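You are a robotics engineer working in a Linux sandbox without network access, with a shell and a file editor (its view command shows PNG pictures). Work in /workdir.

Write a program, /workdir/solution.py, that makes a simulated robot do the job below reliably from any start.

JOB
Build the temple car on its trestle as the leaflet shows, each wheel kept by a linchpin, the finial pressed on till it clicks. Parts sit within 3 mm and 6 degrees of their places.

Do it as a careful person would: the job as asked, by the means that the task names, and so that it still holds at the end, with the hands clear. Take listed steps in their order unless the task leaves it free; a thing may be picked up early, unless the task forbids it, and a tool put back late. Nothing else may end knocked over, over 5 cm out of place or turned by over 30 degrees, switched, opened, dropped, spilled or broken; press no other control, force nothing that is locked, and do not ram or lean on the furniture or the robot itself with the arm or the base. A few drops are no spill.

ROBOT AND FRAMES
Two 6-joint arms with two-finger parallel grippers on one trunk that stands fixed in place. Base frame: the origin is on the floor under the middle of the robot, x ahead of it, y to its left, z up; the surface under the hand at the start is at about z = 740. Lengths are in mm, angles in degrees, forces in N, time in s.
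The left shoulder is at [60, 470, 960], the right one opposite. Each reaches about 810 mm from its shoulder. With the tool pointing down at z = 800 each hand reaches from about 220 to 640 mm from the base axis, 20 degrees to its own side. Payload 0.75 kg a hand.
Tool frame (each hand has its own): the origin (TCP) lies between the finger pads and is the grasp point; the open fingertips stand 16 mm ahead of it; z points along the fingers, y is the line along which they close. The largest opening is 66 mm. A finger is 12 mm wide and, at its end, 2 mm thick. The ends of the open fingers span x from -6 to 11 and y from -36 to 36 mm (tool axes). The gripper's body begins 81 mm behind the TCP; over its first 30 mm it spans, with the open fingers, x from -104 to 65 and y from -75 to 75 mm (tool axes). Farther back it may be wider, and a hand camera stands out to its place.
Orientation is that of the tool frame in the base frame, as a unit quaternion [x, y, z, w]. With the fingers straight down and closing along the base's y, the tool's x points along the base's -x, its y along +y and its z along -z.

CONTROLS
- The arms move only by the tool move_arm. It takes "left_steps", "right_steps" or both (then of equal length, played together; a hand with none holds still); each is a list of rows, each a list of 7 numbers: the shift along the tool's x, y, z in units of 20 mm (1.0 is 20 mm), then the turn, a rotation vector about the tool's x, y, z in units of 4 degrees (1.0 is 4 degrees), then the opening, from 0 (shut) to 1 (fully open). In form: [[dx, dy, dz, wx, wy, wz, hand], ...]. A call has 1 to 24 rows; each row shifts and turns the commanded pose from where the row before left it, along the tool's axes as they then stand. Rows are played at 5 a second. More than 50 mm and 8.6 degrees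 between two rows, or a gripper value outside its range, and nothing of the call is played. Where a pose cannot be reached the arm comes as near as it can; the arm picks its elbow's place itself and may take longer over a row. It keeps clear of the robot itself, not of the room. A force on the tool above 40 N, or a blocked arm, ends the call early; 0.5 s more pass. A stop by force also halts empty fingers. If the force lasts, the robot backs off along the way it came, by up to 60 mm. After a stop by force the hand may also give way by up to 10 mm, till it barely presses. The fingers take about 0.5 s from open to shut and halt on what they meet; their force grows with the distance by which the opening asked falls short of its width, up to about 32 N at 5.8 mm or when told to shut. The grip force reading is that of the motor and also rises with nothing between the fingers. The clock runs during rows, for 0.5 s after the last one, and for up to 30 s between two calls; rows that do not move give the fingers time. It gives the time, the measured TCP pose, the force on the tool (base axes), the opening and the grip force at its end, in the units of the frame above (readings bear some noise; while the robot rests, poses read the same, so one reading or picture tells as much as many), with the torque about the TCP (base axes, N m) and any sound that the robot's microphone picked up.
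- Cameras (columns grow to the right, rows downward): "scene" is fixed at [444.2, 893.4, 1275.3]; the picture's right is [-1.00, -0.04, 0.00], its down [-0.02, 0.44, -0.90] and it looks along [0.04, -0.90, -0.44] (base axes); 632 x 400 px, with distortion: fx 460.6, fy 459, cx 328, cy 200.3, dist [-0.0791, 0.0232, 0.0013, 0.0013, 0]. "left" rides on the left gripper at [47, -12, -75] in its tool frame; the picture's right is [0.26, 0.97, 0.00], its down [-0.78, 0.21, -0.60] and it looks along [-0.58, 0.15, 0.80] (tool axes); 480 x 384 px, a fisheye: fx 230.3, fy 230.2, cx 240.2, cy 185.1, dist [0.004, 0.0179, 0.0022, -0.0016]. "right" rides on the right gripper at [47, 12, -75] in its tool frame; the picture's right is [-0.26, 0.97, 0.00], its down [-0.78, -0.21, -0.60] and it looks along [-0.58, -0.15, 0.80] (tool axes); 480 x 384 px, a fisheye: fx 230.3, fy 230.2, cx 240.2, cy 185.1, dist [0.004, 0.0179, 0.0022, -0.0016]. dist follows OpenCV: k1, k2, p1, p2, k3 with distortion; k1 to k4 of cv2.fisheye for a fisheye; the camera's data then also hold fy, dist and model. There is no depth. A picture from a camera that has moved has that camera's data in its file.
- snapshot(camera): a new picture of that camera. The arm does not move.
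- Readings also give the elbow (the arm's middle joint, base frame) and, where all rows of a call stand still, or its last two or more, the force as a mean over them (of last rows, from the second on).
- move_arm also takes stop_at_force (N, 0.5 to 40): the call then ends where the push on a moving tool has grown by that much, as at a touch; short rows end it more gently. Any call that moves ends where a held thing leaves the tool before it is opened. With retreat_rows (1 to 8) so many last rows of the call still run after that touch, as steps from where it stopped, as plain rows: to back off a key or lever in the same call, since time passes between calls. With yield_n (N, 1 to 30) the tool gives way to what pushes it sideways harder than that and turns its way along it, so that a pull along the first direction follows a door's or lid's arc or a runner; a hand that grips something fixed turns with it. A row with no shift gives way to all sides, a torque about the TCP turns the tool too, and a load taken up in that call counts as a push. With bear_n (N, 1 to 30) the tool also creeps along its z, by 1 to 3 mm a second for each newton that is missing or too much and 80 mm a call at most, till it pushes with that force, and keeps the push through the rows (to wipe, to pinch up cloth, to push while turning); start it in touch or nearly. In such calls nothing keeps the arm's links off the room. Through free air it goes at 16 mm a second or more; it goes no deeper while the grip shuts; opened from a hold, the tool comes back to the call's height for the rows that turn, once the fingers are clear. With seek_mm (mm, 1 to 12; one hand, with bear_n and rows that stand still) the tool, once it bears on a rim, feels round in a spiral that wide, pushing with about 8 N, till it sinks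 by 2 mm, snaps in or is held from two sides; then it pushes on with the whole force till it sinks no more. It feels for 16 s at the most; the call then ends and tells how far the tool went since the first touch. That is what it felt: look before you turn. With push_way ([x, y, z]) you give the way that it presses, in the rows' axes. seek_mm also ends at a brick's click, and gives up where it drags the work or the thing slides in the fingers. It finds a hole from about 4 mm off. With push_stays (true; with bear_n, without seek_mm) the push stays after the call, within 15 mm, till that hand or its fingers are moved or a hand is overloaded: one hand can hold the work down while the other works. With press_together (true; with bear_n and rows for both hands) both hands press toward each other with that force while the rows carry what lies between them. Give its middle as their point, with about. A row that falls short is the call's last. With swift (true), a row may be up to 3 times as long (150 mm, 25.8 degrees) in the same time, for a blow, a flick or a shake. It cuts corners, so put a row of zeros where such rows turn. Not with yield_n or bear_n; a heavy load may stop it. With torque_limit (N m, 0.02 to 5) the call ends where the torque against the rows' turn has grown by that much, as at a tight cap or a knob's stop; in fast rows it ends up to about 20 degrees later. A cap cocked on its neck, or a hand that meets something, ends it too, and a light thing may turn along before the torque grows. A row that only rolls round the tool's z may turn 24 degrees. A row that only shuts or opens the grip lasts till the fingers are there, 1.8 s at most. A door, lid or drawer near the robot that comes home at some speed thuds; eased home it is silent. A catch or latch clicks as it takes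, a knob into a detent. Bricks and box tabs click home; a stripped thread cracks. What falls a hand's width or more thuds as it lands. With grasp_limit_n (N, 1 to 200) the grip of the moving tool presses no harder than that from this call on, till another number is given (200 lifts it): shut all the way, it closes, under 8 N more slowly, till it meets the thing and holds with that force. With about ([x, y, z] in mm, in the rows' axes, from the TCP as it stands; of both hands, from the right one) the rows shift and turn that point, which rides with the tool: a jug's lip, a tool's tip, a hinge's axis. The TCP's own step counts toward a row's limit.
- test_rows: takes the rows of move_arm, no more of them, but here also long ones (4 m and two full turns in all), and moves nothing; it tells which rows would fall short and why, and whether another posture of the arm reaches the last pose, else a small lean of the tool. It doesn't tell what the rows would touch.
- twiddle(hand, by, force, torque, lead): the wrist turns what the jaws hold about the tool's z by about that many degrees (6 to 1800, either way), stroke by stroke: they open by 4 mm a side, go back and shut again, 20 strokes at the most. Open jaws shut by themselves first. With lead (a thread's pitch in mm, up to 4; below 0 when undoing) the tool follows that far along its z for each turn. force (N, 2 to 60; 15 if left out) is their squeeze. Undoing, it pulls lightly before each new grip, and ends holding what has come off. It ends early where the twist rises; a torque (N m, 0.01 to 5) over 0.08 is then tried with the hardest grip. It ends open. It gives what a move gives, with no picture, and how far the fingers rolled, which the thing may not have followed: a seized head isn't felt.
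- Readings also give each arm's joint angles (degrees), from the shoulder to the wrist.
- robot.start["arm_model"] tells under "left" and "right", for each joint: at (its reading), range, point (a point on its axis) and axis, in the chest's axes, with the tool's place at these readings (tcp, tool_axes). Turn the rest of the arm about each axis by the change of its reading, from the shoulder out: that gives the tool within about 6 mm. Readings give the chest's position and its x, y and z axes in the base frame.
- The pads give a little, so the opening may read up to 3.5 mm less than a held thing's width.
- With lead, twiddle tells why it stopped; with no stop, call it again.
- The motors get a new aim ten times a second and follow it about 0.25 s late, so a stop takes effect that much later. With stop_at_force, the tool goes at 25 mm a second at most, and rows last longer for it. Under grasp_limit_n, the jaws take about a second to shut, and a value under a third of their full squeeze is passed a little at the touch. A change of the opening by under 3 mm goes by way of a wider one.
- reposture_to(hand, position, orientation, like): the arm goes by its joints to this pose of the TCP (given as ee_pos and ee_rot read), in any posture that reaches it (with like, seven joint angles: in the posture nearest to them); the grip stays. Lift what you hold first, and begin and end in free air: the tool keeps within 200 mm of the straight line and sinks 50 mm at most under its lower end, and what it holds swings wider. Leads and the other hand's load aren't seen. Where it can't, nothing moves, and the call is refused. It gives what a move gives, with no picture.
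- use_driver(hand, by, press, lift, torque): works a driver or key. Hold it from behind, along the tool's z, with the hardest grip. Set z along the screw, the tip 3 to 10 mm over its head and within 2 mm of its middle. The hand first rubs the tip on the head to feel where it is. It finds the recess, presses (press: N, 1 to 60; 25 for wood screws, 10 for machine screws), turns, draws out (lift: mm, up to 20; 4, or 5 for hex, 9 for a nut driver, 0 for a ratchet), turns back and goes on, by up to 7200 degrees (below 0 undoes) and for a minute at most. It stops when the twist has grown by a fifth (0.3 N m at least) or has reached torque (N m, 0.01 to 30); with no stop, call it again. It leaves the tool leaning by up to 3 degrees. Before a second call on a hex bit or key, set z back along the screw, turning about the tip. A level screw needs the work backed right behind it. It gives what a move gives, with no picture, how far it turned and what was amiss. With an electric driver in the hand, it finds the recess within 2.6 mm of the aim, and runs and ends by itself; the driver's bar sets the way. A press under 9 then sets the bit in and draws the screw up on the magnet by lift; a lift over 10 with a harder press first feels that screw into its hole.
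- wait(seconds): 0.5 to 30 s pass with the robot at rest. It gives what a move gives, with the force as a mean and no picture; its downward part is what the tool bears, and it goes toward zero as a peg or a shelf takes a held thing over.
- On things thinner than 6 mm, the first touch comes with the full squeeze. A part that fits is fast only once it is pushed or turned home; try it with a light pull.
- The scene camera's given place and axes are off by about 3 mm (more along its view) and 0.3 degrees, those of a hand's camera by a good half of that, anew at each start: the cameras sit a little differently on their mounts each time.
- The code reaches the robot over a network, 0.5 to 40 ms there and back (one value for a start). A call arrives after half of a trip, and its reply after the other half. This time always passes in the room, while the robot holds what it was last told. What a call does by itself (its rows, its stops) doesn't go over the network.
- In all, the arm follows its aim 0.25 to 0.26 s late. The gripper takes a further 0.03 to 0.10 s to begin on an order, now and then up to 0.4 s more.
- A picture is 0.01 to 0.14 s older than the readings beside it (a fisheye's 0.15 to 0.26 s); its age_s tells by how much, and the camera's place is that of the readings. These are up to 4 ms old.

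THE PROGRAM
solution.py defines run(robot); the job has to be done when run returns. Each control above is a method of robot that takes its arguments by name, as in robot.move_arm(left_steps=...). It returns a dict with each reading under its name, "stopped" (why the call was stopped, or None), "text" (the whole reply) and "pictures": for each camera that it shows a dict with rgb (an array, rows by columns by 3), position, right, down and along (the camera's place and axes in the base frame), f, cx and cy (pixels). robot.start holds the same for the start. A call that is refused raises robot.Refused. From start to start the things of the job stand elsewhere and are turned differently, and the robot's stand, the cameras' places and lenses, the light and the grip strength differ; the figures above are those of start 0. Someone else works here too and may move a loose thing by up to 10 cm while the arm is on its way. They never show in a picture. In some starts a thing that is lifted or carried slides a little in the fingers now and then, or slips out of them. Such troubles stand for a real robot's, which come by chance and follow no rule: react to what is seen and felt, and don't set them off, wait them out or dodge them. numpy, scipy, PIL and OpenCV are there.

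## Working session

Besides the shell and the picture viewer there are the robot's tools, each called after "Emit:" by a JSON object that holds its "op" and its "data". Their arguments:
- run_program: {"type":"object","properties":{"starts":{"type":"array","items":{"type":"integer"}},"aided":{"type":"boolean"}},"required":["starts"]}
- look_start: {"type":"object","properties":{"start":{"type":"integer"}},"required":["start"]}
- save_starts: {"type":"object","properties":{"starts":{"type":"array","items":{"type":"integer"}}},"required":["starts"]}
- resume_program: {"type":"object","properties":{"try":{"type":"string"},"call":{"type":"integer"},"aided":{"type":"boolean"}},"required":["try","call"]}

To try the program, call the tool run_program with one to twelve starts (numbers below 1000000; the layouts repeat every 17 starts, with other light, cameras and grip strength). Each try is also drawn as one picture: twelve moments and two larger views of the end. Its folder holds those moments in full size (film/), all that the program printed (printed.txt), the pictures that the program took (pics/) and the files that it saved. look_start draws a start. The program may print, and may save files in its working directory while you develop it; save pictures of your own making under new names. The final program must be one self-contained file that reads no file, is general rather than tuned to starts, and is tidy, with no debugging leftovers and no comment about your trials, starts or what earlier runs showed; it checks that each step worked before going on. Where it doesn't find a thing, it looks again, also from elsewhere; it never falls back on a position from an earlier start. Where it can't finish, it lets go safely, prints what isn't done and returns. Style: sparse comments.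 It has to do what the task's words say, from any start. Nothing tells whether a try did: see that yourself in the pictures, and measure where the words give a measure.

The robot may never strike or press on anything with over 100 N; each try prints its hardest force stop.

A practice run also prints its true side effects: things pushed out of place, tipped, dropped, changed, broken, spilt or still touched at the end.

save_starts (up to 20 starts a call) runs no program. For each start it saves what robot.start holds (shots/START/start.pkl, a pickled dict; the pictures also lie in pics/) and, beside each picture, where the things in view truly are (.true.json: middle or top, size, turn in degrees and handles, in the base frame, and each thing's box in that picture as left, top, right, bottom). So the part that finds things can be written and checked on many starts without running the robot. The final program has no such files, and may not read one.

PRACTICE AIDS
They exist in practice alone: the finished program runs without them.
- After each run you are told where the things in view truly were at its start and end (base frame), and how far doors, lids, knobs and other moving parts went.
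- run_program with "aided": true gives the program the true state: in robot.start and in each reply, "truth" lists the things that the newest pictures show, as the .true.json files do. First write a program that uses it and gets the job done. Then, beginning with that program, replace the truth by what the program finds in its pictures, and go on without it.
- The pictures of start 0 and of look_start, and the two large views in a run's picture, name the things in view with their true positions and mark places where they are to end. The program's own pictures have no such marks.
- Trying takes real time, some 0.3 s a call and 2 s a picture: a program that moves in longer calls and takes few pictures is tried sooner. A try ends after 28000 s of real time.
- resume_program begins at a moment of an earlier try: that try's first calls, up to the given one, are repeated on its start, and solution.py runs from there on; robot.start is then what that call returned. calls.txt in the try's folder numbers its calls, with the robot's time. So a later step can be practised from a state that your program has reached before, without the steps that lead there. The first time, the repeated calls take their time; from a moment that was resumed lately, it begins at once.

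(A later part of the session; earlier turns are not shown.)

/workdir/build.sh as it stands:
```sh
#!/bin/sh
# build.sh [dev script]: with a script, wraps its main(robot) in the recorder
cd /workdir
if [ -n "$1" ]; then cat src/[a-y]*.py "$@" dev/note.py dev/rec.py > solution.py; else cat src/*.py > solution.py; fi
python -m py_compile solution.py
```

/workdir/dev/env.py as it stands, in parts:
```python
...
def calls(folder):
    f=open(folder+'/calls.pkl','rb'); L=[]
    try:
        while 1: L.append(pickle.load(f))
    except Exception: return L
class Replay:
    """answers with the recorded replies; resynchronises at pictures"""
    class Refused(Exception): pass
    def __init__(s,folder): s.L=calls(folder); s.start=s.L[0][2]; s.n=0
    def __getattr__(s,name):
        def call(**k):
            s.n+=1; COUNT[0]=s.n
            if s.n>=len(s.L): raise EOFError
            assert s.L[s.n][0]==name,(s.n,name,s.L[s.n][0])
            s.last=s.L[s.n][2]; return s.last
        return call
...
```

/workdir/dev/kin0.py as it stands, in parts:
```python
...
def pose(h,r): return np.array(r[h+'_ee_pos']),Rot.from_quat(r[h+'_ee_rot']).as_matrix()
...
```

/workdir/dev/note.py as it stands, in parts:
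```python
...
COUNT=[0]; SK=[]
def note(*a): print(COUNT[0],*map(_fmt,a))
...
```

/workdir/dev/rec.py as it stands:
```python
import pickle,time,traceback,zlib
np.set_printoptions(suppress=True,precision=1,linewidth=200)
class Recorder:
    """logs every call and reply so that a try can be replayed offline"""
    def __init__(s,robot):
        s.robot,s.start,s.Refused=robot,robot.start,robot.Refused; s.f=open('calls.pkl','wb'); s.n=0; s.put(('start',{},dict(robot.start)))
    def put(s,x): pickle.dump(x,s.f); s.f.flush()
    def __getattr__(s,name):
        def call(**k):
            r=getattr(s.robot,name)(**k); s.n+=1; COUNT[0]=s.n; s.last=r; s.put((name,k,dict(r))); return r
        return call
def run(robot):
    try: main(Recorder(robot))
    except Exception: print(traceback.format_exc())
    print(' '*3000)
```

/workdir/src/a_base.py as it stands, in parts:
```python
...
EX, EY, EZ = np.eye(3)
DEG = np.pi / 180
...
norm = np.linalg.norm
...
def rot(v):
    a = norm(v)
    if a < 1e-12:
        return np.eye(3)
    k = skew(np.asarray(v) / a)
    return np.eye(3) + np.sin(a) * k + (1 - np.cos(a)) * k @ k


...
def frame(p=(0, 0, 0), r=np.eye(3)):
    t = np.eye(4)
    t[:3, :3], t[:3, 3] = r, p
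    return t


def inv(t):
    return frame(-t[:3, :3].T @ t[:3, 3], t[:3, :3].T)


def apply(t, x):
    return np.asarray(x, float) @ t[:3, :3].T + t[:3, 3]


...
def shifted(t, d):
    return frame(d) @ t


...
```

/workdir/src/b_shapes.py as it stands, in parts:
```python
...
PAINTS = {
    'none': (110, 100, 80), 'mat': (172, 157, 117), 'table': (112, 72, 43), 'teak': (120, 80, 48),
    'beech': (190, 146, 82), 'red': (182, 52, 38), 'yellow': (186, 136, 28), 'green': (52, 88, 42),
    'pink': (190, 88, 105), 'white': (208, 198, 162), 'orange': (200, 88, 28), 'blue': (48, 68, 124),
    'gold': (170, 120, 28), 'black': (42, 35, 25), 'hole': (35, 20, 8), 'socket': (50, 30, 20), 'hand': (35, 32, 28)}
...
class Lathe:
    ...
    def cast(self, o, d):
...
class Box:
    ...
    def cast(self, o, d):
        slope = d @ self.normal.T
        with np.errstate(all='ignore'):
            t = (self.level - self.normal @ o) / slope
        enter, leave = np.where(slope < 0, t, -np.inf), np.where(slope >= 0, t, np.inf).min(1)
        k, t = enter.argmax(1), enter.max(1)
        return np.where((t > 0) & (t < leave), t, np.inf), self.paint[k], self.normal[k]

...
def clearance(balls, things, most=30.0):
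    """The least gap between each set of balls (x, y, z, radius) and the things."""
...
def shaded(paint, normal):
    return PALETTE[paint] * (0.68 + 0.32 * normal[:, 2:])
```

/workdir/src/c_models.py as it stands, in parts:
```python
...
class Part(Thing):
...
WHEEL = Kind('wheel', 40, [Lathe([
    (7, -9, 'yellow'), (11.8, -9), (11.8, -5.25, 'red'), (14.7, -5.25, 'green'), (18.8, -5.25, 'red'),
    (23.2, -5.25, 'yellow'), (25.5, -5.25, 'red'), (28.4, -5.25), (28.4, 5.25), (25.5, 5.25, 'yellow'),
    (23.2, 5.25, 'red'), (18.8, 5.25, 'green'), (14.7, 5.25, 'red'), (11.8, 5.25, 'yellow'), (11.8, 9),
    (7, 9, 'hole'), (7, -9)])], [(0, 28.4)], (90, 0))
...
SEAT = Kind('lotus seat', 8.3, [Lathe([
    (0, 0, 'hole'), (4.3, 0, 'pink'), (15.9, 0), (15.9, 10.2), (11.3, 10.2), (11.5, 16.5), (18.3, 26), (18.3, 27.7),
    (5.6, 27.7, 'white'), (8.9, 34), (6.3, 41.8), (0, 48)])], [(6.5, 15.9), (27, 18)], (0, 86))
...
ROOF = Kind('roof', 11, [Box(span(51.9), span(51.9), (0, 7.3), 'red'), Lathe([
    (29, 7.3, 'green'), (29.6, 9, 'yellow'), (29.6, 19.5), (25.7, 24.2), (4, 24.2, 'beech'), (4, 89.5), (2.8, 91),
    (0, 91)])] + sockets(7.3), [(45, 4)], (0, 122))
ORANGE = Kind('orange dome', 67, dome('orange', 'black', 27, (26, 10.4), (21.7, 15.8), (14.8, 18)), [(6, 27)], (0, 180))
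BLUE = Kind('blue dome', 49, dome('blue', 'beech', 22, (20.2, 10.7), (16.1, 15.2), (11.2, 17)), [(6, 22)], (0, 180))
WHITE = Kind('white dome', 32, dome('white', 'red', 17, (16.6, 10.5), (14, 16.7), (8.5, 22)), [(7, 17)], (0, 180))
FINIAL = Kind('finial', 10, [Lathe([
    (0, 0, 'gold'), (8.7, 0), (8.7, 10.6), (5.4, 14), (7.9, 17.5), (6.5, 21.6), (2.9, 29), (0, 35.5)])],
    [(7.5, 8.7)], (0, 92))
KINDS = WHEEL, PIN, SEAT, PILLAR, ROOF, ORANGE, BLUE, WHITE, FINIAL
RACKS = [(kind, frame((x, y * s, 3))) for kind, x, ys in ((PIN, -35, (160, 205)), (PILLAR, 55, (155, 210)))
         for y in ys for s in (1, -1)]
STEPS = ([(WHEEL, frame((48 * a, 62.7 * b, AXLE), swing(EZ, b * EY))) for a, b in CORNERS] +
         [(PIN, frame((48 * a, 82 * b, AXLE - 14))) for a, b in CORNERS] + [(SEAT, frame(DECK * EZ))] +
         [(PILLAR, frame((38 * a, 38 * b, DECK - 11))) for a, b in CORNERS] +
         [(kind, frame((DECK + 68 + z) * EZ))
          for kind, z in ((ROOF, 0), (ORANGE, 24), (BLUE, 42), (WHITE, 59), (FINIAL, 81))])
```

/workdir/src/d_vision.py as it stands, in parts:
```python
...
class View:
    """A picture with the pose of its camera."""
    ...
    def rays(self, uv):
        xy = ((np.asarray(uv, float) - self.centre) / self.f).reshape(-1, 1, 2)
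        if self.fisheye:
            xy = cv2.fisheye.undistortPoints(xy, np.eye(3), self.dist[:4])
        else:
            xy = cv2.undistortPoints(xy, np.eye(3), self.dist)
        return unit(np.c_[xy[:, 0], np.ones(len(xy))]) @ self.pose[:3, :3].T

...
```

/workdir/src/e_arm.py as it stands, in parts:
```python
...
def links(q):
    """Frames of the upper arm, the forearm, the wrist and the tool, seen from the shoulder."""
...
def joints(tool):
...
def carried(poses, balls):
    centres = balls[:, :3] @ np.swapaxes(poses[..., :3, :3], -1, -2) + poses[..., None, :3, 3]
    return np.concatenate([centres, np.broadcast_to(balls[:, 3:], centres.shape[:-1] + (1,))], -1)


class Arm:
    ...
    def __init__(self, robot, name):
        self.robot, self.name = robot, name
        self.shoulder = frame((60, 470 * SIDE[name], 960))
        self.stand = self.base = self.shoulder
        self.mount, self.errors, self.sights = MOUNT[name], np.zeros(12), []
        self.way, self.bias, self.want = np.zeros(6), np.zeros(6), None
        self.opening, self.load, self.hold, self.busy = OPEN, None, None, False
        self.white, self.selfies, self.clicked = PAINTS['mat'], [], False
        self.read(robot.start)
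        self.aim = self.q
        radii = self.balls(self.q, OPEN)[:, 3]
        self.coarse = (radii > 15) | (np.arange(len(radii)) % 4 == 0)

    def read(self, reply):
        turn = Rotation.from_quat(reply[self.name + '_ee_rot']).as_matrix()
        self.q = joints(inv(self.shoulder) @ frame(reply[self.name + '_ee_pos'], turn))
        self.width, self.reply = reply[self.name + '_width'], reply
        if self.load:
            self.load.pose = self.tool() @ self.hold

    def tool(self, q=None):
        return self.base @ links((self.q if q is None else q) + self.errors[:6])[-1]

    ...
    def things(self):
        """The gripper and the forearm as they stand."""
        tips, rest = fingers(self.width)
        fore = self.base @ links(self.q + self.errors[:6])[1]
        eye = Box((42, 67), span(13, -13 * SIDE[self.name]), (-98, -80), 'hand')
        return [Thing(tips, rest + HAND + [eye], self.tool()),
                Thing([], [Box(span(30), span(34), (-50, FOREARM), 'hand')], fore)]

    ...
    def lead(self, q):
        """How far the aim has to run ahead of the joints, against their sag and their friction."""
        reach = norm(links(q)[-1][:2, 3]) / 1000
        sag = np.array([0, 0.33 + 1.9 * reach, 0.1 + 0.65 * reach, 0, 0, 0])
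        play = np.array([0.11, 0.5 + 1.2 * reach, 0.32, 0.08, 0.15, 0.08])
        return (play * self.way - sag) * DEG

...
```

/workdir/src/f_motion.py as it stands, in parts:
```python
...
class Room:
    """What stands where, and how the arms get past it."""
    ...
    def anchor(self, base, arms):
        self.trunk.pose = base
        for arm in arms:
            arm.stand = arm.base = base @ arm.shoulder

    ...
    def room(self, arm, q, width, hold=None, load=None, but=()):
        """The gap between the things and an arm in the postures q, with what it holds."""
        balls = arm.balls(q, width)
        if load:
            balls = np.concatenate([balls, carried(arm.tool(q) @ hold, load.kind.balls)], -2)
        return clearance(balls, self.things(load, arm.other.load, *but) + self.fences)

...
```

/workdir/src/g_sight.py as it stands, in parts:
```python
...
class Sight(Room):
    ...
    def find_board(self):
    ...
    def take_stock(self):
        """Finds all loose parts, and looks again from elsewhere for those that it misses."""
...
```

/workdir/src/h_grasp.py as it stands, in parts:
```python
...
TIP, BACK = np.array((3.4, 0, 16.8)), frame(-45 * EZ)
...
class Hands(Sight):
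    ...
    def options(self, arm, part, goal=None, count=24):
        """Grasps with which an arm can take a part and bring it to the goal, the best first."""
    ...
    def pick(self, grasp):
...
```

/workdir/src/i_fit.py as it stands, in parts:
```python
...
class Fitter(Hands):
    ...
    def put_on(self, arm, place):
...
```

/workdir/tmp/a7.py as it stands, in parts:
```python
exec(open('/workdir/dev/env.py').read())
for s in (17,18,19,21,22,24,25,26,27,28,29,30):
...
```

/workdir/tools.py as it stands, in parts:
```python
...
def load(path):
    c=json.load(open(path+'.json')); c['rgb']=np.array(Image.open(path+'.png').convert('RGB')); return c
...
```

```bash
cd /workdir && cat > src/j_main.py <<'EOF'
# ---------------------------------------------------------------- the job

class Builder(Fitter):
    """Follows the leaflet, and sets right what goes wrong on the way."""

    def __init__(self, robot):
        super().__init__(robot)
        self.parts = [Part(*rack) for rack in RACKS]
        self.parts += [Part(kind) for kind in (ROOF, ORANGE, BLUE, SEAT, WHEEL, WHEEL, WHEEL, WHEEL, FINIAL, WHITE)]


EOF
cat > dev/exp10.py <<'EOF'
def main(robot):
    w=Builder(robot); w.find_board(); w.take_stock()
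    upper=int(robot.start['left_ee_pos'][0]*10+robot.start['right_ee_pos'][1]*10+1000.5)%2
    steps=STEPS[8:] if upper else STEPS[:8]; note('upper',upper)
    for kind,goal in steps:
        for attempt in range(3):
            try:
                loose=[p for p in w.parts if p.kind is kind and p.goal is None and p.pose is not None]
                for count in (24,60):
                    found=[g for p in loose for a in w.arms for g in w.options(a,p,goal,count)[:1]]
                    if found: break
                if not found: note('NO OPTION',kind.name); break
                g=min(found,key=lambda g:g.cost); note('==',kind.name,goal[:3,3],g.arm.name,g.cost,'tilt',np.arctan2(-g.tool[2,0],-g.tool[2,2])/DEG,apply(g.tool,TIP),robot.last['clock'])
                w.pick(g); w.put_on(g.arm,goal); break
            except Trouble as t:
                note('TROUBLE',t)
                for a in w.arms:
                    if a.load: note('still holding'); return
EOF
sed -i 's/self.opening, self.load, self.hold, self.busy = OPEN, None, None, False/self.opening, self.load, self.hold, self.girth, self.busy = OPEN, None, None, 0.0, False/' src/e_arm.py
./build.sh dev/exp10.py && python - <<'EOF'
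import pickle
for s in range(17):
    st=pickle.load(open(f'/workdir/shots/{s}/start.pkl','rb'))
    print(s,int(st['left_ee_pos'][0]*10+st['right_ee_pos'][1]*10+1000.5)%2,end='; ')
EOF
```

```text
0 1; 1 1; 2 0; 3 0; 4 0; 5 1; 6 0; 7 0; 8 0; 9 0; 10 1; 11 1; 12 0; 13 0; 14 1; 15 1; 16 0; 
```

```bash
cd /workdir && cat > dev/fake.py <<'EOF'
exec(open('/workdir/dev/env.py').read())
OFF={2:(0,100),4:(50,0),5:(0,-100),6:(0,-100),9:(0,-100),7:(0,50),16:(0,50),8:(50,-50)}
class Fake:
    """kinematic stand-in with ray-cast pictures, for catching logic errors"""
    class Refused(Exception): pass
    def __init__(s,n):
        s.start=pickle.load(open(f'/workdir/shots/{n%17}/start.pkl','rb')); s.r=dict(s.start,stopped=None,text=''); s.last=s.r
        s.w=Room(s); s.B=frame(-np.r_[np.array((514,48))+OFF.get(n%17,0),758]); s.w.anchor(s.B,s.w.arms); s.w.fences=[]
        s.w.parts=[Part([K for K in KINDS if K.name==k][0],p) for k,p in pickle.load(open(f'/workdir/tmp/parts{n}.pkl','rb')) if p is not None]
        s.arms={a.name:a for a in s.w.arms}; s.hook=None; s.worst={}
    def done(s,text=''):
        for h,a in s.arms.items():
            T=a.shoulder@links(a.q)[-1]; s.r[h+'_ee_pos']=T[:3,3]; s.r[h+'_ee_rot']=Rotation.from_matrix(T[:3,:3]).as_quat(); s.r[h+'_width']=a.width
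        COUNT[0]+=1; s.r['text']=text; s.r['clock']+=.5; s.last=dict(s.r)
        if s.hook: s.hook(s)
        return s.last
    def go(s,a,q):
        a.aim=q; a.way=np.ones(6); lo=q-a.lead(q); a.way=-a.way; a.q=np.clip(a.q,lo,q-a.lead(q))
        if a.load: a.load.pose=a.tool()@a.hold
    def reposture_to(s,hand,position,orientation,like):
        a=s.arms[hand]; s.go(a,joints(inv(a.shoulder)@frame(position,Rotation.from_quat(orientation).as_matrix()))); return s.done()
    def wait(s,seconds): return s.done()
    def move_arm(s,**k):
        text=''
        for h,a in s.arms.items():
            for r in np.array(k.get(h+'_steps',[])):
                assert norm(r[:3])<2.5 and norm(r[3:6])<2.15 and 0<=r[6]<=1,r
                s.go(a,joints(links(a.aim)[-1]@frame(r[:3]*20,rot(r[3:6]*4*DEG)))); s.r['clock']+=.2; w=r[6]*66
                if a.load and w>a.width+1:
                    p,a.load=a.load,None
                    if a.other.load is not p:
                        for K,g in STEPS:
                            if K is p.kind and norm(apply(g,K.middle)-p.middle)<3: p.pose=shifted(p.pose,apply(g,K.middle)-p.middle); break
                        else: print('   FAKE: released',p.kind.name,p.middle,'gap',clearance(carried(p.pose[None],p.kind.balls),s.w.things(p))[0])
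                if not a.load:
                    for p in s.w.parts:
                        x=apply(inv(a.tool())@p.pose,p.kind.skin); x=x[(abs(x[:,0]-3.4)<6+.3*(16.8-x[:,2]))&(x[:,2]<16.8)&(x[:,2]>-10)&(abs(x[:,1])<a.width/2+2)]
                        if len(x) and w<np.ptp(x[:,1])-1.5 and w<a.width:
                            a.load=p; a.hold=shifted(inv(a.tool())@p.pose,-EY*(x[:,1].max()+x[:,1].min())/2); w=np.ptp(x[:,1])-.5; break
                    a.width=w
                elif a.load.kind is FINIAL and norm(a.load.pose[:3,3]-STEPS[-1][1][:3,3])<2: text='click'
                g=s.w.room(a,a.q[None],a.width,but=(a.load,))[0]
                if g<-0.5: print('   FAKE: touch',h,COUNT[0],round(g,1))
        return s.done(text)
    def snapshot(s,camera):
        pic=dict(s.start['pictures'][camera]); v=View(pic); a=s.arms[camera]; v.pose=a.tool()@a.mount
        vv,u=np.indices(v.raw.shape[:2]); far,paint,normal,_=cast(s.w.things()+a.things()+a.other.things(),v.pose[:3,3],v.rays(np.dstack([u,vv])))
        pic['rgb']=cv2.GaussianBlur((shaded(paint,normal)*PAINTS['mat']).reshape(v.raw.shape),(0,0),.7).clip(7,255).astype(np.uint8)
        return dict(s.done(),pictures={camera:pic})
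EOF
cat > tmp/c1.py <<'EOF'
exec(open('/workdir/dev/fake.py').read())
exec(open('/workdir/dev/exp10.py').read())
main(Fake(int(sys.argv[1])))
EOF
(time timeout 560 python tmp/c1.py 19 > tmp/o1.txt 2>&1) 2>&1 | grep real & (time timeout 560 python tmp/c1.py 27 > tmp/o2.txt 2>&1) 2>&1 | grep real; wait; grep -v '   in' tmp/o1.txt | head -40; grep -v '   in' tmp/o2.txt | head -40
```

```text
real	1m47.523s
real	1m59.152s
27 found roof 1.34 ([30.5 325.4 53.5] [0.0 0.0 1.0])
27 found orange dome 1.38 ([81.8 -393.7 9.4] [-0.0 0.0 1.0])
27 found blue dome 1.35 ([-96.6 -116.8 8.2] [-0.0 0.0 1.0])
27 found lotus seat 1.20 ([-157.7 172.3 26.7] [-0.0 -0.0 1.0])
27 found wheel 1.03 ([-155.6 -208.1 29.2] [-0.9 0.4 0.0])
27 found wheel 1.03 ([-152.9 259.2 28.6] [-1.0 -0.1 -0.0])
27 found wheel 1.07 ([-164.5 -106.1 28.1] [1.0 -0.3 0.0])
27 found wheel 0.86 ([-193.1 100.3 29.0] [1.0 0.1 -0.0])
27 found finial 1.36 ([-95.9 -245.9 19.1] [-0.0 -0.0 1.0])
27 found white dome 0.95 ([-11.9 -420.2 9.3] [0.0 -0.0 1.0])
27 upper 0
27 == wheel [48.0 62.7 31.8] left 2.93 tilt 84.00 [5.8 1.5 -0.6] 40.50
29 before grasp wheel [-0.1 -0.0 -0.0 -0.0 0.2 0.2] 0.87 260.70
37 gripped 56.80 56.24 [-0.0 -0.0 -0.0]
46   close up left 0.98 [0.0 0.0 0.0] 1.00 115.09 [12.5 -13.5 90.0]
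47   close up right 0.97 [0.0 -0.0 0.0] 0.98 8.45 [-273.4 -152.9 96.4]
47   hold (0.96 0.92) [-0.0 -0.1 0.0 -0.1 -0.0 0.0] [0.0 0.0 0.1]
71   close up left 1.00 [-0.0 0.0 -0.0] 1.00 62.29 [12.6 -60.8 134.8]
72   close up right 0.96 [0.0 -0.0 0.0] 0.98 9.01 [-273.4 -152.9 96.4]
72 placed wheel [-0.0 0.1 -0.2 0.1 -0.0 -0.0] 0.89
72 NO OPTION wheel
72 == wheel [-48.0 62.7 31.8] left 1.11 tilt 60.00 [-8.4 2.2 -5.0] 83.40
74 before grasp wheel [0.1 -0.0 -0.1 -0.0 -0.0 0.1] 0.89 255.81
82 gripped 56.80 56.25 [-0.0 0.0 -0.0]
90   close up left 0.99 [-0.0 -0.1 -0.0] 1.00 129.71 [20.5 24.2 91.4]
91   close up right 0.98 [0.0 -0.1 0.0] 0.98 32.47 [-215.3 -119.2 76.0]
91   hold (0.96 0.92) [-0.0 0.1 0.1 0.0 -0.1 -0.1] [0.2 0.1 0.1]
116   close up left 0.99 [0.0 -0.0 -0.0] 0.98 79.57 [24.0 -5.4 130.1]
117   close up right 0.98 [0.0 -0.0 0.0] 0.96 26.31 [-215.3 -119.2 76.0]
117 placed wheel [-0.0 0.0 0.0 -0.0 0.1 0.1] 0.88
117 == wheel [-48.0 -62.7 31.8] right 2.48 tilt -48.00 [-3.9 2.2 -4.0] 126.50
119 before grasp wheel [0.3 -0.1 0.2 -0.1 -0.2 -0.0] 0.99 718.52
127 gripped 56.80 56.23 [0.0 0.0 0.0]
136   close up right 0.96 [-0.0 0.0 0.0] 0.82 7.59 [-12.5 -111.1 34.6]
137   close up left 0.99 [-0.0 0.0 -0.0] 1.00 55.63 [0.1 70.3 196.0]
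137   hold (0.97 0.93) [-0.0 -0.1 0.0 0.0 0.1 -0.0] [0.0 0.1 0.0]
163   close up right 0.97 [0.0 0.1 0.0] 0.97 76.81 [-12.4 -99.0 79.4]
164   close up left 0.99 [0.1 0.0 -0.0] 0.99 43.75 [-0.0 70.2 196.0]
164 placed wheel [-0.0 0.0 -0.1 0.0 0.4 0.0] 0.95
164 == linchpin [48.0 82.0 17.8] left 2.19 tilt 12.00 [0.0 1.2 20.6] 174.20
26 found roof 1.32 ([30.8 325.0 53.6] [0.0 -0.0 1.0])
26 found orange dome 1.22 ([129.8 -382.7 4.7] [0.6 -0.0 0.8])
26 found blue dome 1.17 ([129.6 -239.7 3.6] [0.7 -0.0 0.7])
26 found lotus seat 1.22 ([114.9 197.3 24.3] [-0.0 -0.0 1.0])
26 found wheel 1.08 ([-125.1 -182.9 28.2] [0.5 -0.9 -0.0])
26 found wheel 1.06 ([-142.8 -59.9 28.2] [-0.5 0.9 -0.0])
26 found wheel 0.95 ([-183.0 101.3 28.4] [-0.4 0.9 -0.0])
26 found wheel 1.06 ([-102.2 253.2 27.9] [0.2 -1.0 0.0])
26 found finial 1.27 ([-65.0 -301.1 19.8] [-0.0 0.0 1.0])
26 found white dome 0.87 ([-72.1 -258.3 10.4] [-0.0 0.0 1.0])
26 upper 1
26 == lotus seat [0.0 0.0 61.7] left 2.78 tilt -12.00 [2.1 -0.0 17.2] 35.40
29 before grasp lotus seat [0.3 -0.1 -0.2 0.1 0.0 -0.0] 1.00 155.40
37 gripped 36.00 35.83 [-0.0 -0.0 0.0]
45   close up left 0.98 [0.0 -0.0 0.0] 0.99 18.30 [28.0 5.3 128.3]
46   close up right 0.96 [-0.0 -0.0 0.0] 0.99 33.56 [-215.4 -124.3 81.0]
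46   hold (0.98 0.94) [-0.2 0.0 -0.4 0.1 0.2 -0.0] [0.1 0.1 0.1]
64   close up left 0.98 [0.0 -0.0 0.0] 0.99 18.79 [18.8 8.1 150.9]
65   close up right 0.96 [0.0 -0.0 0.0] 0.98 16.16 [-215.4 -124.2 81.0]
65 placed lotus seat [0.1 0.1 -0.1 0.3 -0.3 -0.2] 0.98
65 == pillar [38.0 38.0 50.7] left 0.89 tilt 24.00 [1.1 -3.9 35.9] 80.10
68 before grasp pillar [-0.0 0.1 -0.0 0.1 0.0 -0.0] 0.96 235.27
77 gripped 15.00 14.49 [0.0 -0.0 0.0]
85   close up left 0.98 [0.1 -0.0 -0.0] 0.99 62.95 [-47.6 57.2 114.1]
86   close up right 0.99 [0.0 -0.1 0.0] 0.99 24.15 [-240.2 -64.4 81.0]
86   hold (0.97 0.94) [0.0 0.1 -0.0 0.0 -0.0 -0.0] [0.1 0.1 0.1]
106   close up left 0.98 [0.0 -0.0 0.0] 0.98 34.31 [-59.8 78.1 145.0]
107   close up right 0.99 [-0.0 0.0 0.0] 0.99 7.33 [-240.2 -64.5 81.0]
107 placed pillar [-0.0 0.1 -0.1 0.2 0.0 0.0] 0.97
107 == pillar [38.0 -38.0 50.7] right 1.14 tilt 36.00 [1.5 5.7 36.9] 122.70
110 before grasp pillar [0.2 0.0 -0.1 -0.1 -0.1 -0.0] 0.96 257.82
118 gripped 15.00 14.58 [0.0 0.0 0.0]
127   close up right 0.98 [-0.0 0.0 0.0] 0.99 71.99 [-58.2 -61.2 97.6]
128   close up left 0.98 [-0.0 -0.0 0.0] 0.94 20.70 [-64.4 240.2 80.9]
128   hold (0.98 0.94) [-0.1 0.1 -0.0 0.1 0.0 -0.0] [0.1 0.1 0.1]
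148   close up right 0.97 [0.0 -0.1 -0.0] 0.98 35.42 [-78.5 -89.8 122.5]
149   close up left 0.98 [0.0 -0.0 0.0] 0.95 6.34 [-64.4 240.2 81.0]
149 placed pillar [-0.0 0.1 0.1 -0.1 -0.0 -0.0] 0.97
149 == pillar [-38.0 38.0 50.7] left 0.84 tilt 24.00 [3.9 1.1 35.9] 168.50
151 before grasp pillar [0.0 0.1 -0.0 0.1 -0.0 -0.1] 0.97 239.80
```

Emit:
{"op": "run_program", "data": {"starts": [0,1,3,4], "aided": true}}

```text
start 0: the program ran to its end; ended at 103 s after 50 calls; force stops 0; side effects: none; picture: runs/015_start0/film.png
truly, at the start (base frame, mm): red wheel middle [379.0, 114.0, 786.0], turned 145.0 degrees; black linchpin middle [479.0, 208.0, 779.0], turned -90.0 degrees; red wheel middle [389.0, 263.0, 786.0], turned -90.0 degrees; black linchpin middle [479.0, 253.0, 779.0], turned -90.0 degrees; red wheel middle [342.0, 9.0, 786.0], turned 158.0 degrees; black linchpin middle [479.0, -112.0, 779.0], turned -90.0 degrees; red wheel middle [294.0, -151.0, 768.0], turned 167.0 degrees; black linchpin middle [479.0, -157.0, 779.0], turned -90.0 degrees; green pillar middle [569.0, 203.0, 806.0], turned -90.0 degrees; green pillar middle [569.0, 258.0, 806.0], turned -90.0 degrees; green pillar middle [569.0, -107.0, 806.0], turned -90.0 degrees; green pillar middle [569.0, -162.0, 806.0], turned -90.0 degrees; lotus seat middle [427.0, 190.0, 782.0], turned 53.0 degrees; car roof middle [384.0, 381.0, 803.0], turned -75.0 degrees; orange dome middle [302.0, -247.0, 761.0], turned 121.0 degrees; blue dome middle [518.0, -296.0, 766.0], turned -27.0 degrees
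truly, at the end (base frame, mm): red wheel middle [379.0, 114.0, 786.0], turned 145.0 degrees; black linchpin middle [479.0, 208.0, 779.0], turned -90.0 degrees; red wheel middle [389.0, 263.0, 786.0], turned -90.0 degrees; black linchpin middle [479.0, 253.0, 779.0], turned -90.0 degrees; red wheel middle [342.0, 9.0, 786.0], turned 158.0 degrees; black linchpin middle [479.0, -112.0, 779.0], turned -90.0 degrees; red wheel middle [294.0, -151.0, 768.0], turned 167.0 degrees; black linchpin middle [479.0, -157.0, 779.0], turned -90.0 degrees; green pillar middle [569.0, 203.0, 806.0], turned -90.0 degrees; green pillar middle [569.0, 258.0, 806.0], turned -90.0 degrees; green pillar middle [569.0, -107.0, 806.0], turned -90.0 degrees; green pillar middle [569.0, -162.0, 806.0], turned -90.0 degrees; lotus seat middle [427.0, 190.0, 782.0], turned 53.0 degrees; car roof middle [384.0, 381.0, 803.0], turned -75.0 degrees; orange dome middle [302.0, -247.0, 761.0], turned 121.0 degrees; blue dome middle [518.0, -296.0, 766.0], turned -27.0 degrees

start 1: the program ran to its end; ended at 34 s after 26 calls; force stops 0; side effects: none; picture: runs/015_start1/film.png
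truly, at the start (base frame, mm): red wheel middle [392.0, 126.0, 786.0], turned -83.0 degrees; black linchpin middle [479.0, 208.0, 779.0], turned -90.0 degrees; red wheel middle [404.0, 294.0, 786.0], turned -104.0 degrees; black linchpin middle [479.0, 253.0, 779.0], turned -90.0 degrees; red wheel middle [436.0, -108.0, 786.0], turned 171.0 degrees; black linchpin middle [479.0, -112.0, 779.0], turned -90.0 degrees; red wheel middle [331.0, -131.0, 786.0], turned -157.0 degrees; black linchpin middle [479.0, -157.0, 779.0], turned -90.0 degrees; green pillar middle [569.0, 203.0, 806.0], turned -90.0 degrees; green pillar middle [569.0, 258.0, 806.0], turned -90.0 degrees; green pillar middle [569.0, -107.0, 806.0], turned -90.0 degrees; green pillar middle [569.0, -162.0, 806.0], turned -90.0 degrees; lotus seat middle [659.0, 252.0, 757.0], turned -88.0 degrees; car roof middle [442.0, 402.0, 803.0], turned 104.0 degrees; orange dome middle [664.0, -241.0, 749.0], turned 97.0 degrees; blue dome middle [566.0, -326.0, 766.0], turned 146.0 degrees
truly, at the end (base frame, mm): red wheel middle [392.0, 126.0, 786.0], turned -83.0 degrees; black linchpin middle [479.0, 208.0, 779.0], turned -90.0 degrees; red wheel middle [404.0, 294.0, 786.0], turned -104.0 degrees; black linchpin middle [479.0, 253.0, 779.0], turned -90.0 degrees; red wheel middle [436.0, -108.0, 786.0], turned 171.0 degrees; black linchpin middle [479.0, -112.0, 779.0], turned -90.0 degrees; red wheel middle [331.0, -131.0, 786.0], turned -157.0 degrees; black linchpin middle [479.0, -157.0, 779.0], turned -90.0 degrees; green pillar middle [569.0, 203.0, 806.0], turned -90.0 degrees; green pillar middle [569.0, 258.0, 806.0], turned -90.0 degrees; green pillar middle [569.0, -107.0, 806.0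], turned -90.0 degrees; green pillar middle [569.0, -162.0, 806.0], turned -90.0 degrees; lotus seat middle [659.0, 252.0, 757.0], turned -88.0 degrees; car roof middle [442.0, 402.0, 803.0], turned 104.0 degrees; orange dome middle [664.0, -241.0, 749.0], turned 97.0 degrees; blue dome middle [566.0, -326.0, 766.0], turned 146.0 degrees

start 3: the program ran to its end; ended at 85 s after 35 calls; force stops 0; side effects: none; picture: runs/015_start3/film.png
truly, at the start (base frame, mm): red wheel middle [329.0, 194.0, 786.0], turned -116.0 degrees; black linchpin middle [479.0, 208.0, 779.0], turned -90.0 degrees; red wheel middle [349.0, 320.0, 786.0], turned -42.0 degrees; black linchpin middle [479.0, 253.0, 779.0], turned -90.0 degrees; red wheel middle [389.0, -76.0, 786.0], turned -110.0 degrees; black linchpin middle [479.0, -112.0, 779.0], turned -90.0 degrees; red wheel middle [321.0, -167.0, 786.0], turned 76.0 degrees; black linchpin middle [479.0, -157.0, 779.0], turned -90.0 degrees; green pillar middle [569.0, 203.0, 806.0], turned -90.0 degrees; green pillar middle [569.0, 258.0, 806.0], turned -90.0 degrees; green pillar middle [569.0, -107.0, 806.0], turned -90.0 degrees; green pillar middle [569.0, -162.0, 806.0], turned -90.0 degrees; lotus seat middle [360.0, 127.0, 782.0], turned -99.0 degrees; car roof middle [544.0, 373.0, 812.0], turned -90.0 degrees; orange dome middle [625.0, -216.0, 767.0], turned 9.0 degrees; blue dome middle [374.0, -2.0, 766.0], turned -37.0 degrees
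truly, at the end (base frame, mm): red wheel middle [329.0, 194.0, 786.0], turned -116.0 degrees; black linchpin middle [479.0, 208.0, 779.0], turned -90.0 degrees; red wheel middle [349.0, 320.0, 786.0], turned -42.0 degrees; black linchpin middle [479.0, 253.0, 779.0], turned -90.0 degrees; red wheel middle [389.0, -76.0, 786.0], turned -110.0 degrees; black linchpin middle [479.0, -112.0, 779.0], turned -90.0 degrees; red wheel middle [321.0, -167.0, 786.0], turned 76.0 degrees; black linchpin middle [479.0, -157.0, 779.0], turned -90.0 degrees; green pillar middle [569.0, 203.0, 806.0], turned -90.0 degrees; green pillar middle [569.0, 258.0, 806.0], turned -90.0 degrees; green pillar middle [569.0, -107.0, 806.0], turned -90.0 degrees; green pillar middle [569.0, -162.0, 806.0], turned -90.0 degrees; lotus seat middle [360.0, 127.0, 782.0], turned -99.0 degrees; car roof middle [544.0, 373.0, 812.0], turned -90.0 degrees; orange dome middle [625.0, -216.0, 767.0], turned 9.0 degrees; blue dome middle [374.0, -2.0, 766.0], turned -37.0 degrees

start 4: the program ran to its end; ended at 69 s after 30 calls; force stops 0; side effects: none; picture: runs/015_start4/film.png
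truly, at the start (base frame, mm): red wheel middle [406.0, 127.0, 786.0], turned 38.0 degrees; black linchpin middle [529.0, 208.0, 779.0], turned -90.0 degrees; red wheel middle [439.0, 263.0, 786.0], turned -90.0 degrees; black linchpin middle [529.0, 253.0, 779.0], turned -90.0 degrees; red wheel middle [380.0, -109.0, 786.0], turned 50.0 degrees; black linchpin middle [529.0, -112.0, 779.0], turned -90.0 degrees; red wheel middle [397.0, -188.0, 786.0], turned -2.0 degrees; black linchpin middle [529.0, -157.0, 779.0], turned -90.0 degrees; green pillar middle [619.0, 203.0, 806.0], turned -90.0 degrees; green pillar middle [619.0, 258.0, 806.0], turned -90.0 degrees; green pillar middle [619.0, -107.0, 806.0], turned -90.0 degrees; green pillar middle [619.0, -162.0, 806.0], turned -90.0 degrees; lotus seat middle [343.0, 285.0, 764.0], turned -157.0 degrees; car roof middle [463.0, 358.0, 803.0], turned -80.0 degrees; orange dome middle [369.0, -265.0, 767.0], turned 178.0 degrees; blue dome middle [472.0, -51.0, 766.0], turned -61.0 degrees
truly, at the end (base frame, mm): red wheel middle [406.0, 127.0, 786.0], turned 38.0 degrees; black linchpin middle [529.0, 208.0, 779.0], turned -90.0 degrees; red wheel middle [439.0, 263.0, 786.0], turned -90.0 degrees; black linchpin middle [529.0, 253.0, 779.0], turned -90.0 degrees; red wheel middle [380.0, -109.0, 786.0], turned 50.0 degrees; black linchpin middle [529.0, -112.0, 779.0], turned -90.0 degrees; red wheel middle [397.0, -188.0, 786.0], turned -2.0 degrees; black linchpin middle [529.0, -157.0, 779.0], turned -90.0 degrees; green pillar middle [619.0, 203.0, 806.0], turned -90.0 degrees; green pillar middle [619.0, 258.0, 806.0], turned -90.0 degrees; green pillar middle [619.0, -107.0, 806.0], turned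 -90.0 degrees; green pillar middle [619.0, -162.0, 806.0], turned -90.0 degrees; lotus seat middle [343.0, 285.0, 764.0], turned -157.0 degrees; car roof middle [463.0, 358.0, 803.0], turned -80.0 degrees; orange dome middle [369.0, -265.0, 767.0], turned 178.0 degrees; blue dome middle [472.0, -51.0, 766.0], turned -61.0 degrees
```

```bash
cd /workdir; for s in 0 1 3 4; do echo "--- $s"; sed 's/ *$//' runs/015_start$s/printed.txt | cut -c1-170 | tail -22; done
```

```text
--- 0
26 found orange dome 0.68 ([-211.5 -295.4 1.6] [-0.5 -0.1 0.9])
26 found blue dome 1.22 ([3.6 -343.9 8.5] [-0.0 0.0 1.0])
26 found lotus seat 0.91 ([-86.8 142.1 25.1] [-0.0 0.0 1.0])
26 found wheel 0.60 ([-135.3 66.5 28.6] [0.8 -0.6 -0.0])
26 found wheel 0.69 ([-172.2 -38.6 27.5] [0.9 -0.4 -0.0])
26 found wheel 0.53 ([-125.1 215.4 28.4] [-0.0 -1.0 -0.0])
26 found wheel 0.25 False
26 found finial 1.32 ([-58.0 -250.3 17.3] [0.0 -0.0 1.0])
26 found white dome 0.69 ([-91.0 -385.4 9.8] [-0.0 -0.0 1.0])
46 found wheel 0.40 ([-219.4 -198.5 12.1] [-1.0 0.2 -0.0])
50 found wheel 0.39 ([-219.9 -198.8 9.9] [1.0 -0.2 -0.0])
50 upper 1
Traceback (most recent call last):
  File "solution.py", line 1506, in run
    try: main(Recorder(robot))
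         ~~~~^^^^^^^^^^^^^^^^^
  File "solution.py", line 1467, in main
    g=min(found,key=lambda g:g.cost); note('==',kind.name,goal[:3,3],g.arm.name,g.cost,'tilt',np.arctan2(-g.tool[2,0],-g.tool[2,2])/DEG,apply(g.tool,TIP),robot.last['cloc
                                                                                                                                                          ~~~~~~~~~~^^^^^^
KeyError: 'clock'


--- 1
26 found roof 0.93 ([-72.0 353.8 44.7] [0.0 -0.0 1.0])
26 found orange dome 1.02 ([150.4 -289.1 -7.9] [-0.0 -0.0 1.0])
26 found blue dome 1.12 ([51.7 -374.3 9.3] [-0.1 -0.0 1.0])
26 found lotus seat 0.92 ([145.1 203.4 -0.9] [1.0 -0.0 0.1])
26 found wheel 0.59 ([-121.9 78.4 28.2] [0.1 -1.0 -0.0])
26 found wheel 0.55 ([-109.8 246.4 28.9] [-0.2 -1.0 -0.0])
26 found wheel 0.55 ([-77.8 -156.0 28.5] [1.0 -0.2 -0.0])
26 found wheel 0.53 ([-183.3 -179.0 28.0] [0.9 0.4 -0.0])
26 found finial 1.28 ([-21.0 -312.1 17.7] [-0.0 0.0 1.0])
26 found white dome 0.93 ([-199.0 -106.9 11.1] [-0.0 0.0 1.0])
26 upper 1
26 NO OPTION lotus seat
Traceback (most recent call last):
  File "solution.py", line 1506, in run
    try: main(Recorder(robot))
         ~~~~^^^^^^^^^^^^^^^^^
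  File "solution.py", line 1467, in main
    g=min(found,key=lambda g:g.cost); note('==',kind.name,goal[:3,3],g.arm.name,g.cost,'tilt',np.arctan2(-g.tool[2,0],-g.tool[2,2])/DEG,apply(g.tool,TIP),robot.last['cloc
                                                                                                                                                          ~~~~~~~~~~^^^^^^
KeyError: 'clock'


--- 3
27 found orange dome 1.02 ([110.9 -264.2 10.7] [-0.0 -0.0 1.0])
27 found blue dome 1.02 ([-140.3 -49.8 8.2] [-0.0 -0.0 1.0])
27 found lotus seat 0.90 ([-153.9 79.3 24.4] [0.0 0.0 1.0])
27 found wheel 0.69 ([-164.8 271.8 27.7] [0.7 -0.7 0.0])
27 found wheel 0.51 ([-185.2 145.9 27.5] [0.4 0.9 -0.0])
27 found wheel 0.47 ([-125.0 -124.0 28.3] [0.3 0.9 0.0])
27 found wheel 0.32 ([-195.2 -214.3 25.7] [0.2 1.0 -0.0])
27 found finial 1.18 ([-92.8 -237.2 17.8] [0.0 -0.0 1.0])
27 found white dome 0.66 ([17.6 -375.3 9.6] [0.0 -0.0 1.0])
31 found wheel 0.56 ([-124.9 -123.9 28.4] [0.4 0.9 -0.0])
35 found wheel 0.58 ([-193.0 -214.9 28.2] [-0.2 -1.0 0.0])
35 upper 0
Traceback (most recent call last):
  File "solution.py", line 1506, in run
    try: main(Recorder(robot))
         ~~~~^^^^^^^^^^^^^^^^^
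  File "solution.py", line 1467, in main
    g=min(found,key=lambda g:g.cost); note('==',kind.name,goal[:3,3],g.arm.name,g.cost,'tilt',np.arctan2(-g.tool[2,0],-g.tool[2,2])/DEG,apply(g.tool,TIP),robot.last['cloc
                                                                                                                                                          ~~~~~~~~~~^^^^^^
KeyError: 'clock'


--- 4
26 found roof 1.09 ([-101.1 309.9 45.5] [-0.0 0.0 1.0])
26 found orange dome 0.68 ([-195.5 -313.2 6.2] [0.0 0.0 1.0])
26 found blue dome 1.20 ([-91.6 -98.8 8.6] [-0.0 -0.0 1.0])
26 found lotus seat 0.88 ([-220.8 237.0 7.5] [0.0 -0.0 1.0])
26 found wheel 0.56 ([-166.5 -236.3 28.6] [1.0 -0.0 0.0])
26 found wheel 0.66 ([-157.7 79.3 28.2] [0.8 0.6 0.0])
26 found wheel 0.51 ([-125.1 215.1 28.0] [0.0 -1.0 -0.0])
26 found wheel 0.50 ([-183.9 -157.3 29.3] [0.7 0.8 0.0])
26 found finial 0.50 ([-6.8 -363.7 15.2] [-0.0 0.0 1.0])
26 found white dome 0.88 ([66.7 -422.0 11.5] [-0.0 -0.0 1.0])
30 found wheel 0.59 ([-184.0 -156.9 28.3] [0.6 0.8 -0.0])
30 upper 0
Traceback (most recent call last):
  File "solution.py", line 1506, in run
    try: main(Recorder(robot))
         ~~~~^^^^^^^^^^^^^^^^^
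  File "solution.py", line 1467, in main
    g=min(found,key=lambda g:g.cost); note('==',kind.name,goal[:3,3],g.arm.name,g.cost,'tilt',np.arctan2(-g.tool[2,0],-g.tool[2,2])/DEG,apply(g.tool,TIP),robot.last['cloc
                                                                                                                                                          ~~~~~~~~~~^^^^^^
KeyError: 'clock'
```

```bash
cd /workdir && sed -i "s/,robot.last\['clock'\])/,g.arm.reply['clock'])/" dev/exp10.py && ./build.sh dev/exp10.py && python - <<'EOF'
exec(open('/workdir/dev/env.py').read())
L=calls('/workdir/runs/015_start4'); print([k for k in L[3][2]], L[3][2]['text'][:900])
EOF
```

```text
['stopped', 'text', 'clock', 'left_ee_pos', 'left_ee_rot', 'left_force', 'left_moment', 'left_width', 'left_grip_force', 'left_joint angles', 'left_elbow', 'right_ee_pos', 'right_ee_rot', 'right_force', 'right_moment', 'right_width', 'right_grip_force', 'right_joint angles', 'right_elbow', "left joints allow a turn about the tool's z of", 'chest position', 'chest axes', 'truth', 'pictures'] clock: 3.4
left_ee_pos: [418.1, 72.4, 1046.0]
left_ee_rot: [0.146, 0.971, -0.129, 0.137]
left_force: [-6.7, 6.6, -2.5]
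left_moment: [0.23, 0.16, 0.02]
left_width: 66.0
left_grip_force: 0.1
left_joint angles: [47.3, 20.7, 0.0, 67.0, 1.8, 70.7, 29.9]
left_elbow: [170.0, 351.1, 1220.0]
right_ee_pos: [279.4, -76.9, 1065.2]
right_ee_rot: [-0.001, 1.0, -0.01, -0.004]
right_force: [1.0, 1.6, 2.7]
right_moment: [-0.11, 0.07, 0.03]
right_width: 66.0
right_grip_force: 0.0
right_joint angles: [60.8, 19.8, 0.0, 62.0, 0.0, 99.4, 60.7]
right_elbow: [137.0, -332.2, 1222.0]
left joints allow a turn about the tool's z of: [200.0, -140.0]
chest position: [0.2, 0.0, 960.0]
chest axes: [[1.0, 0.0, 0.0], [0.0, 1.0, 0.0], [0.0, 0.0, 1.0]]
```

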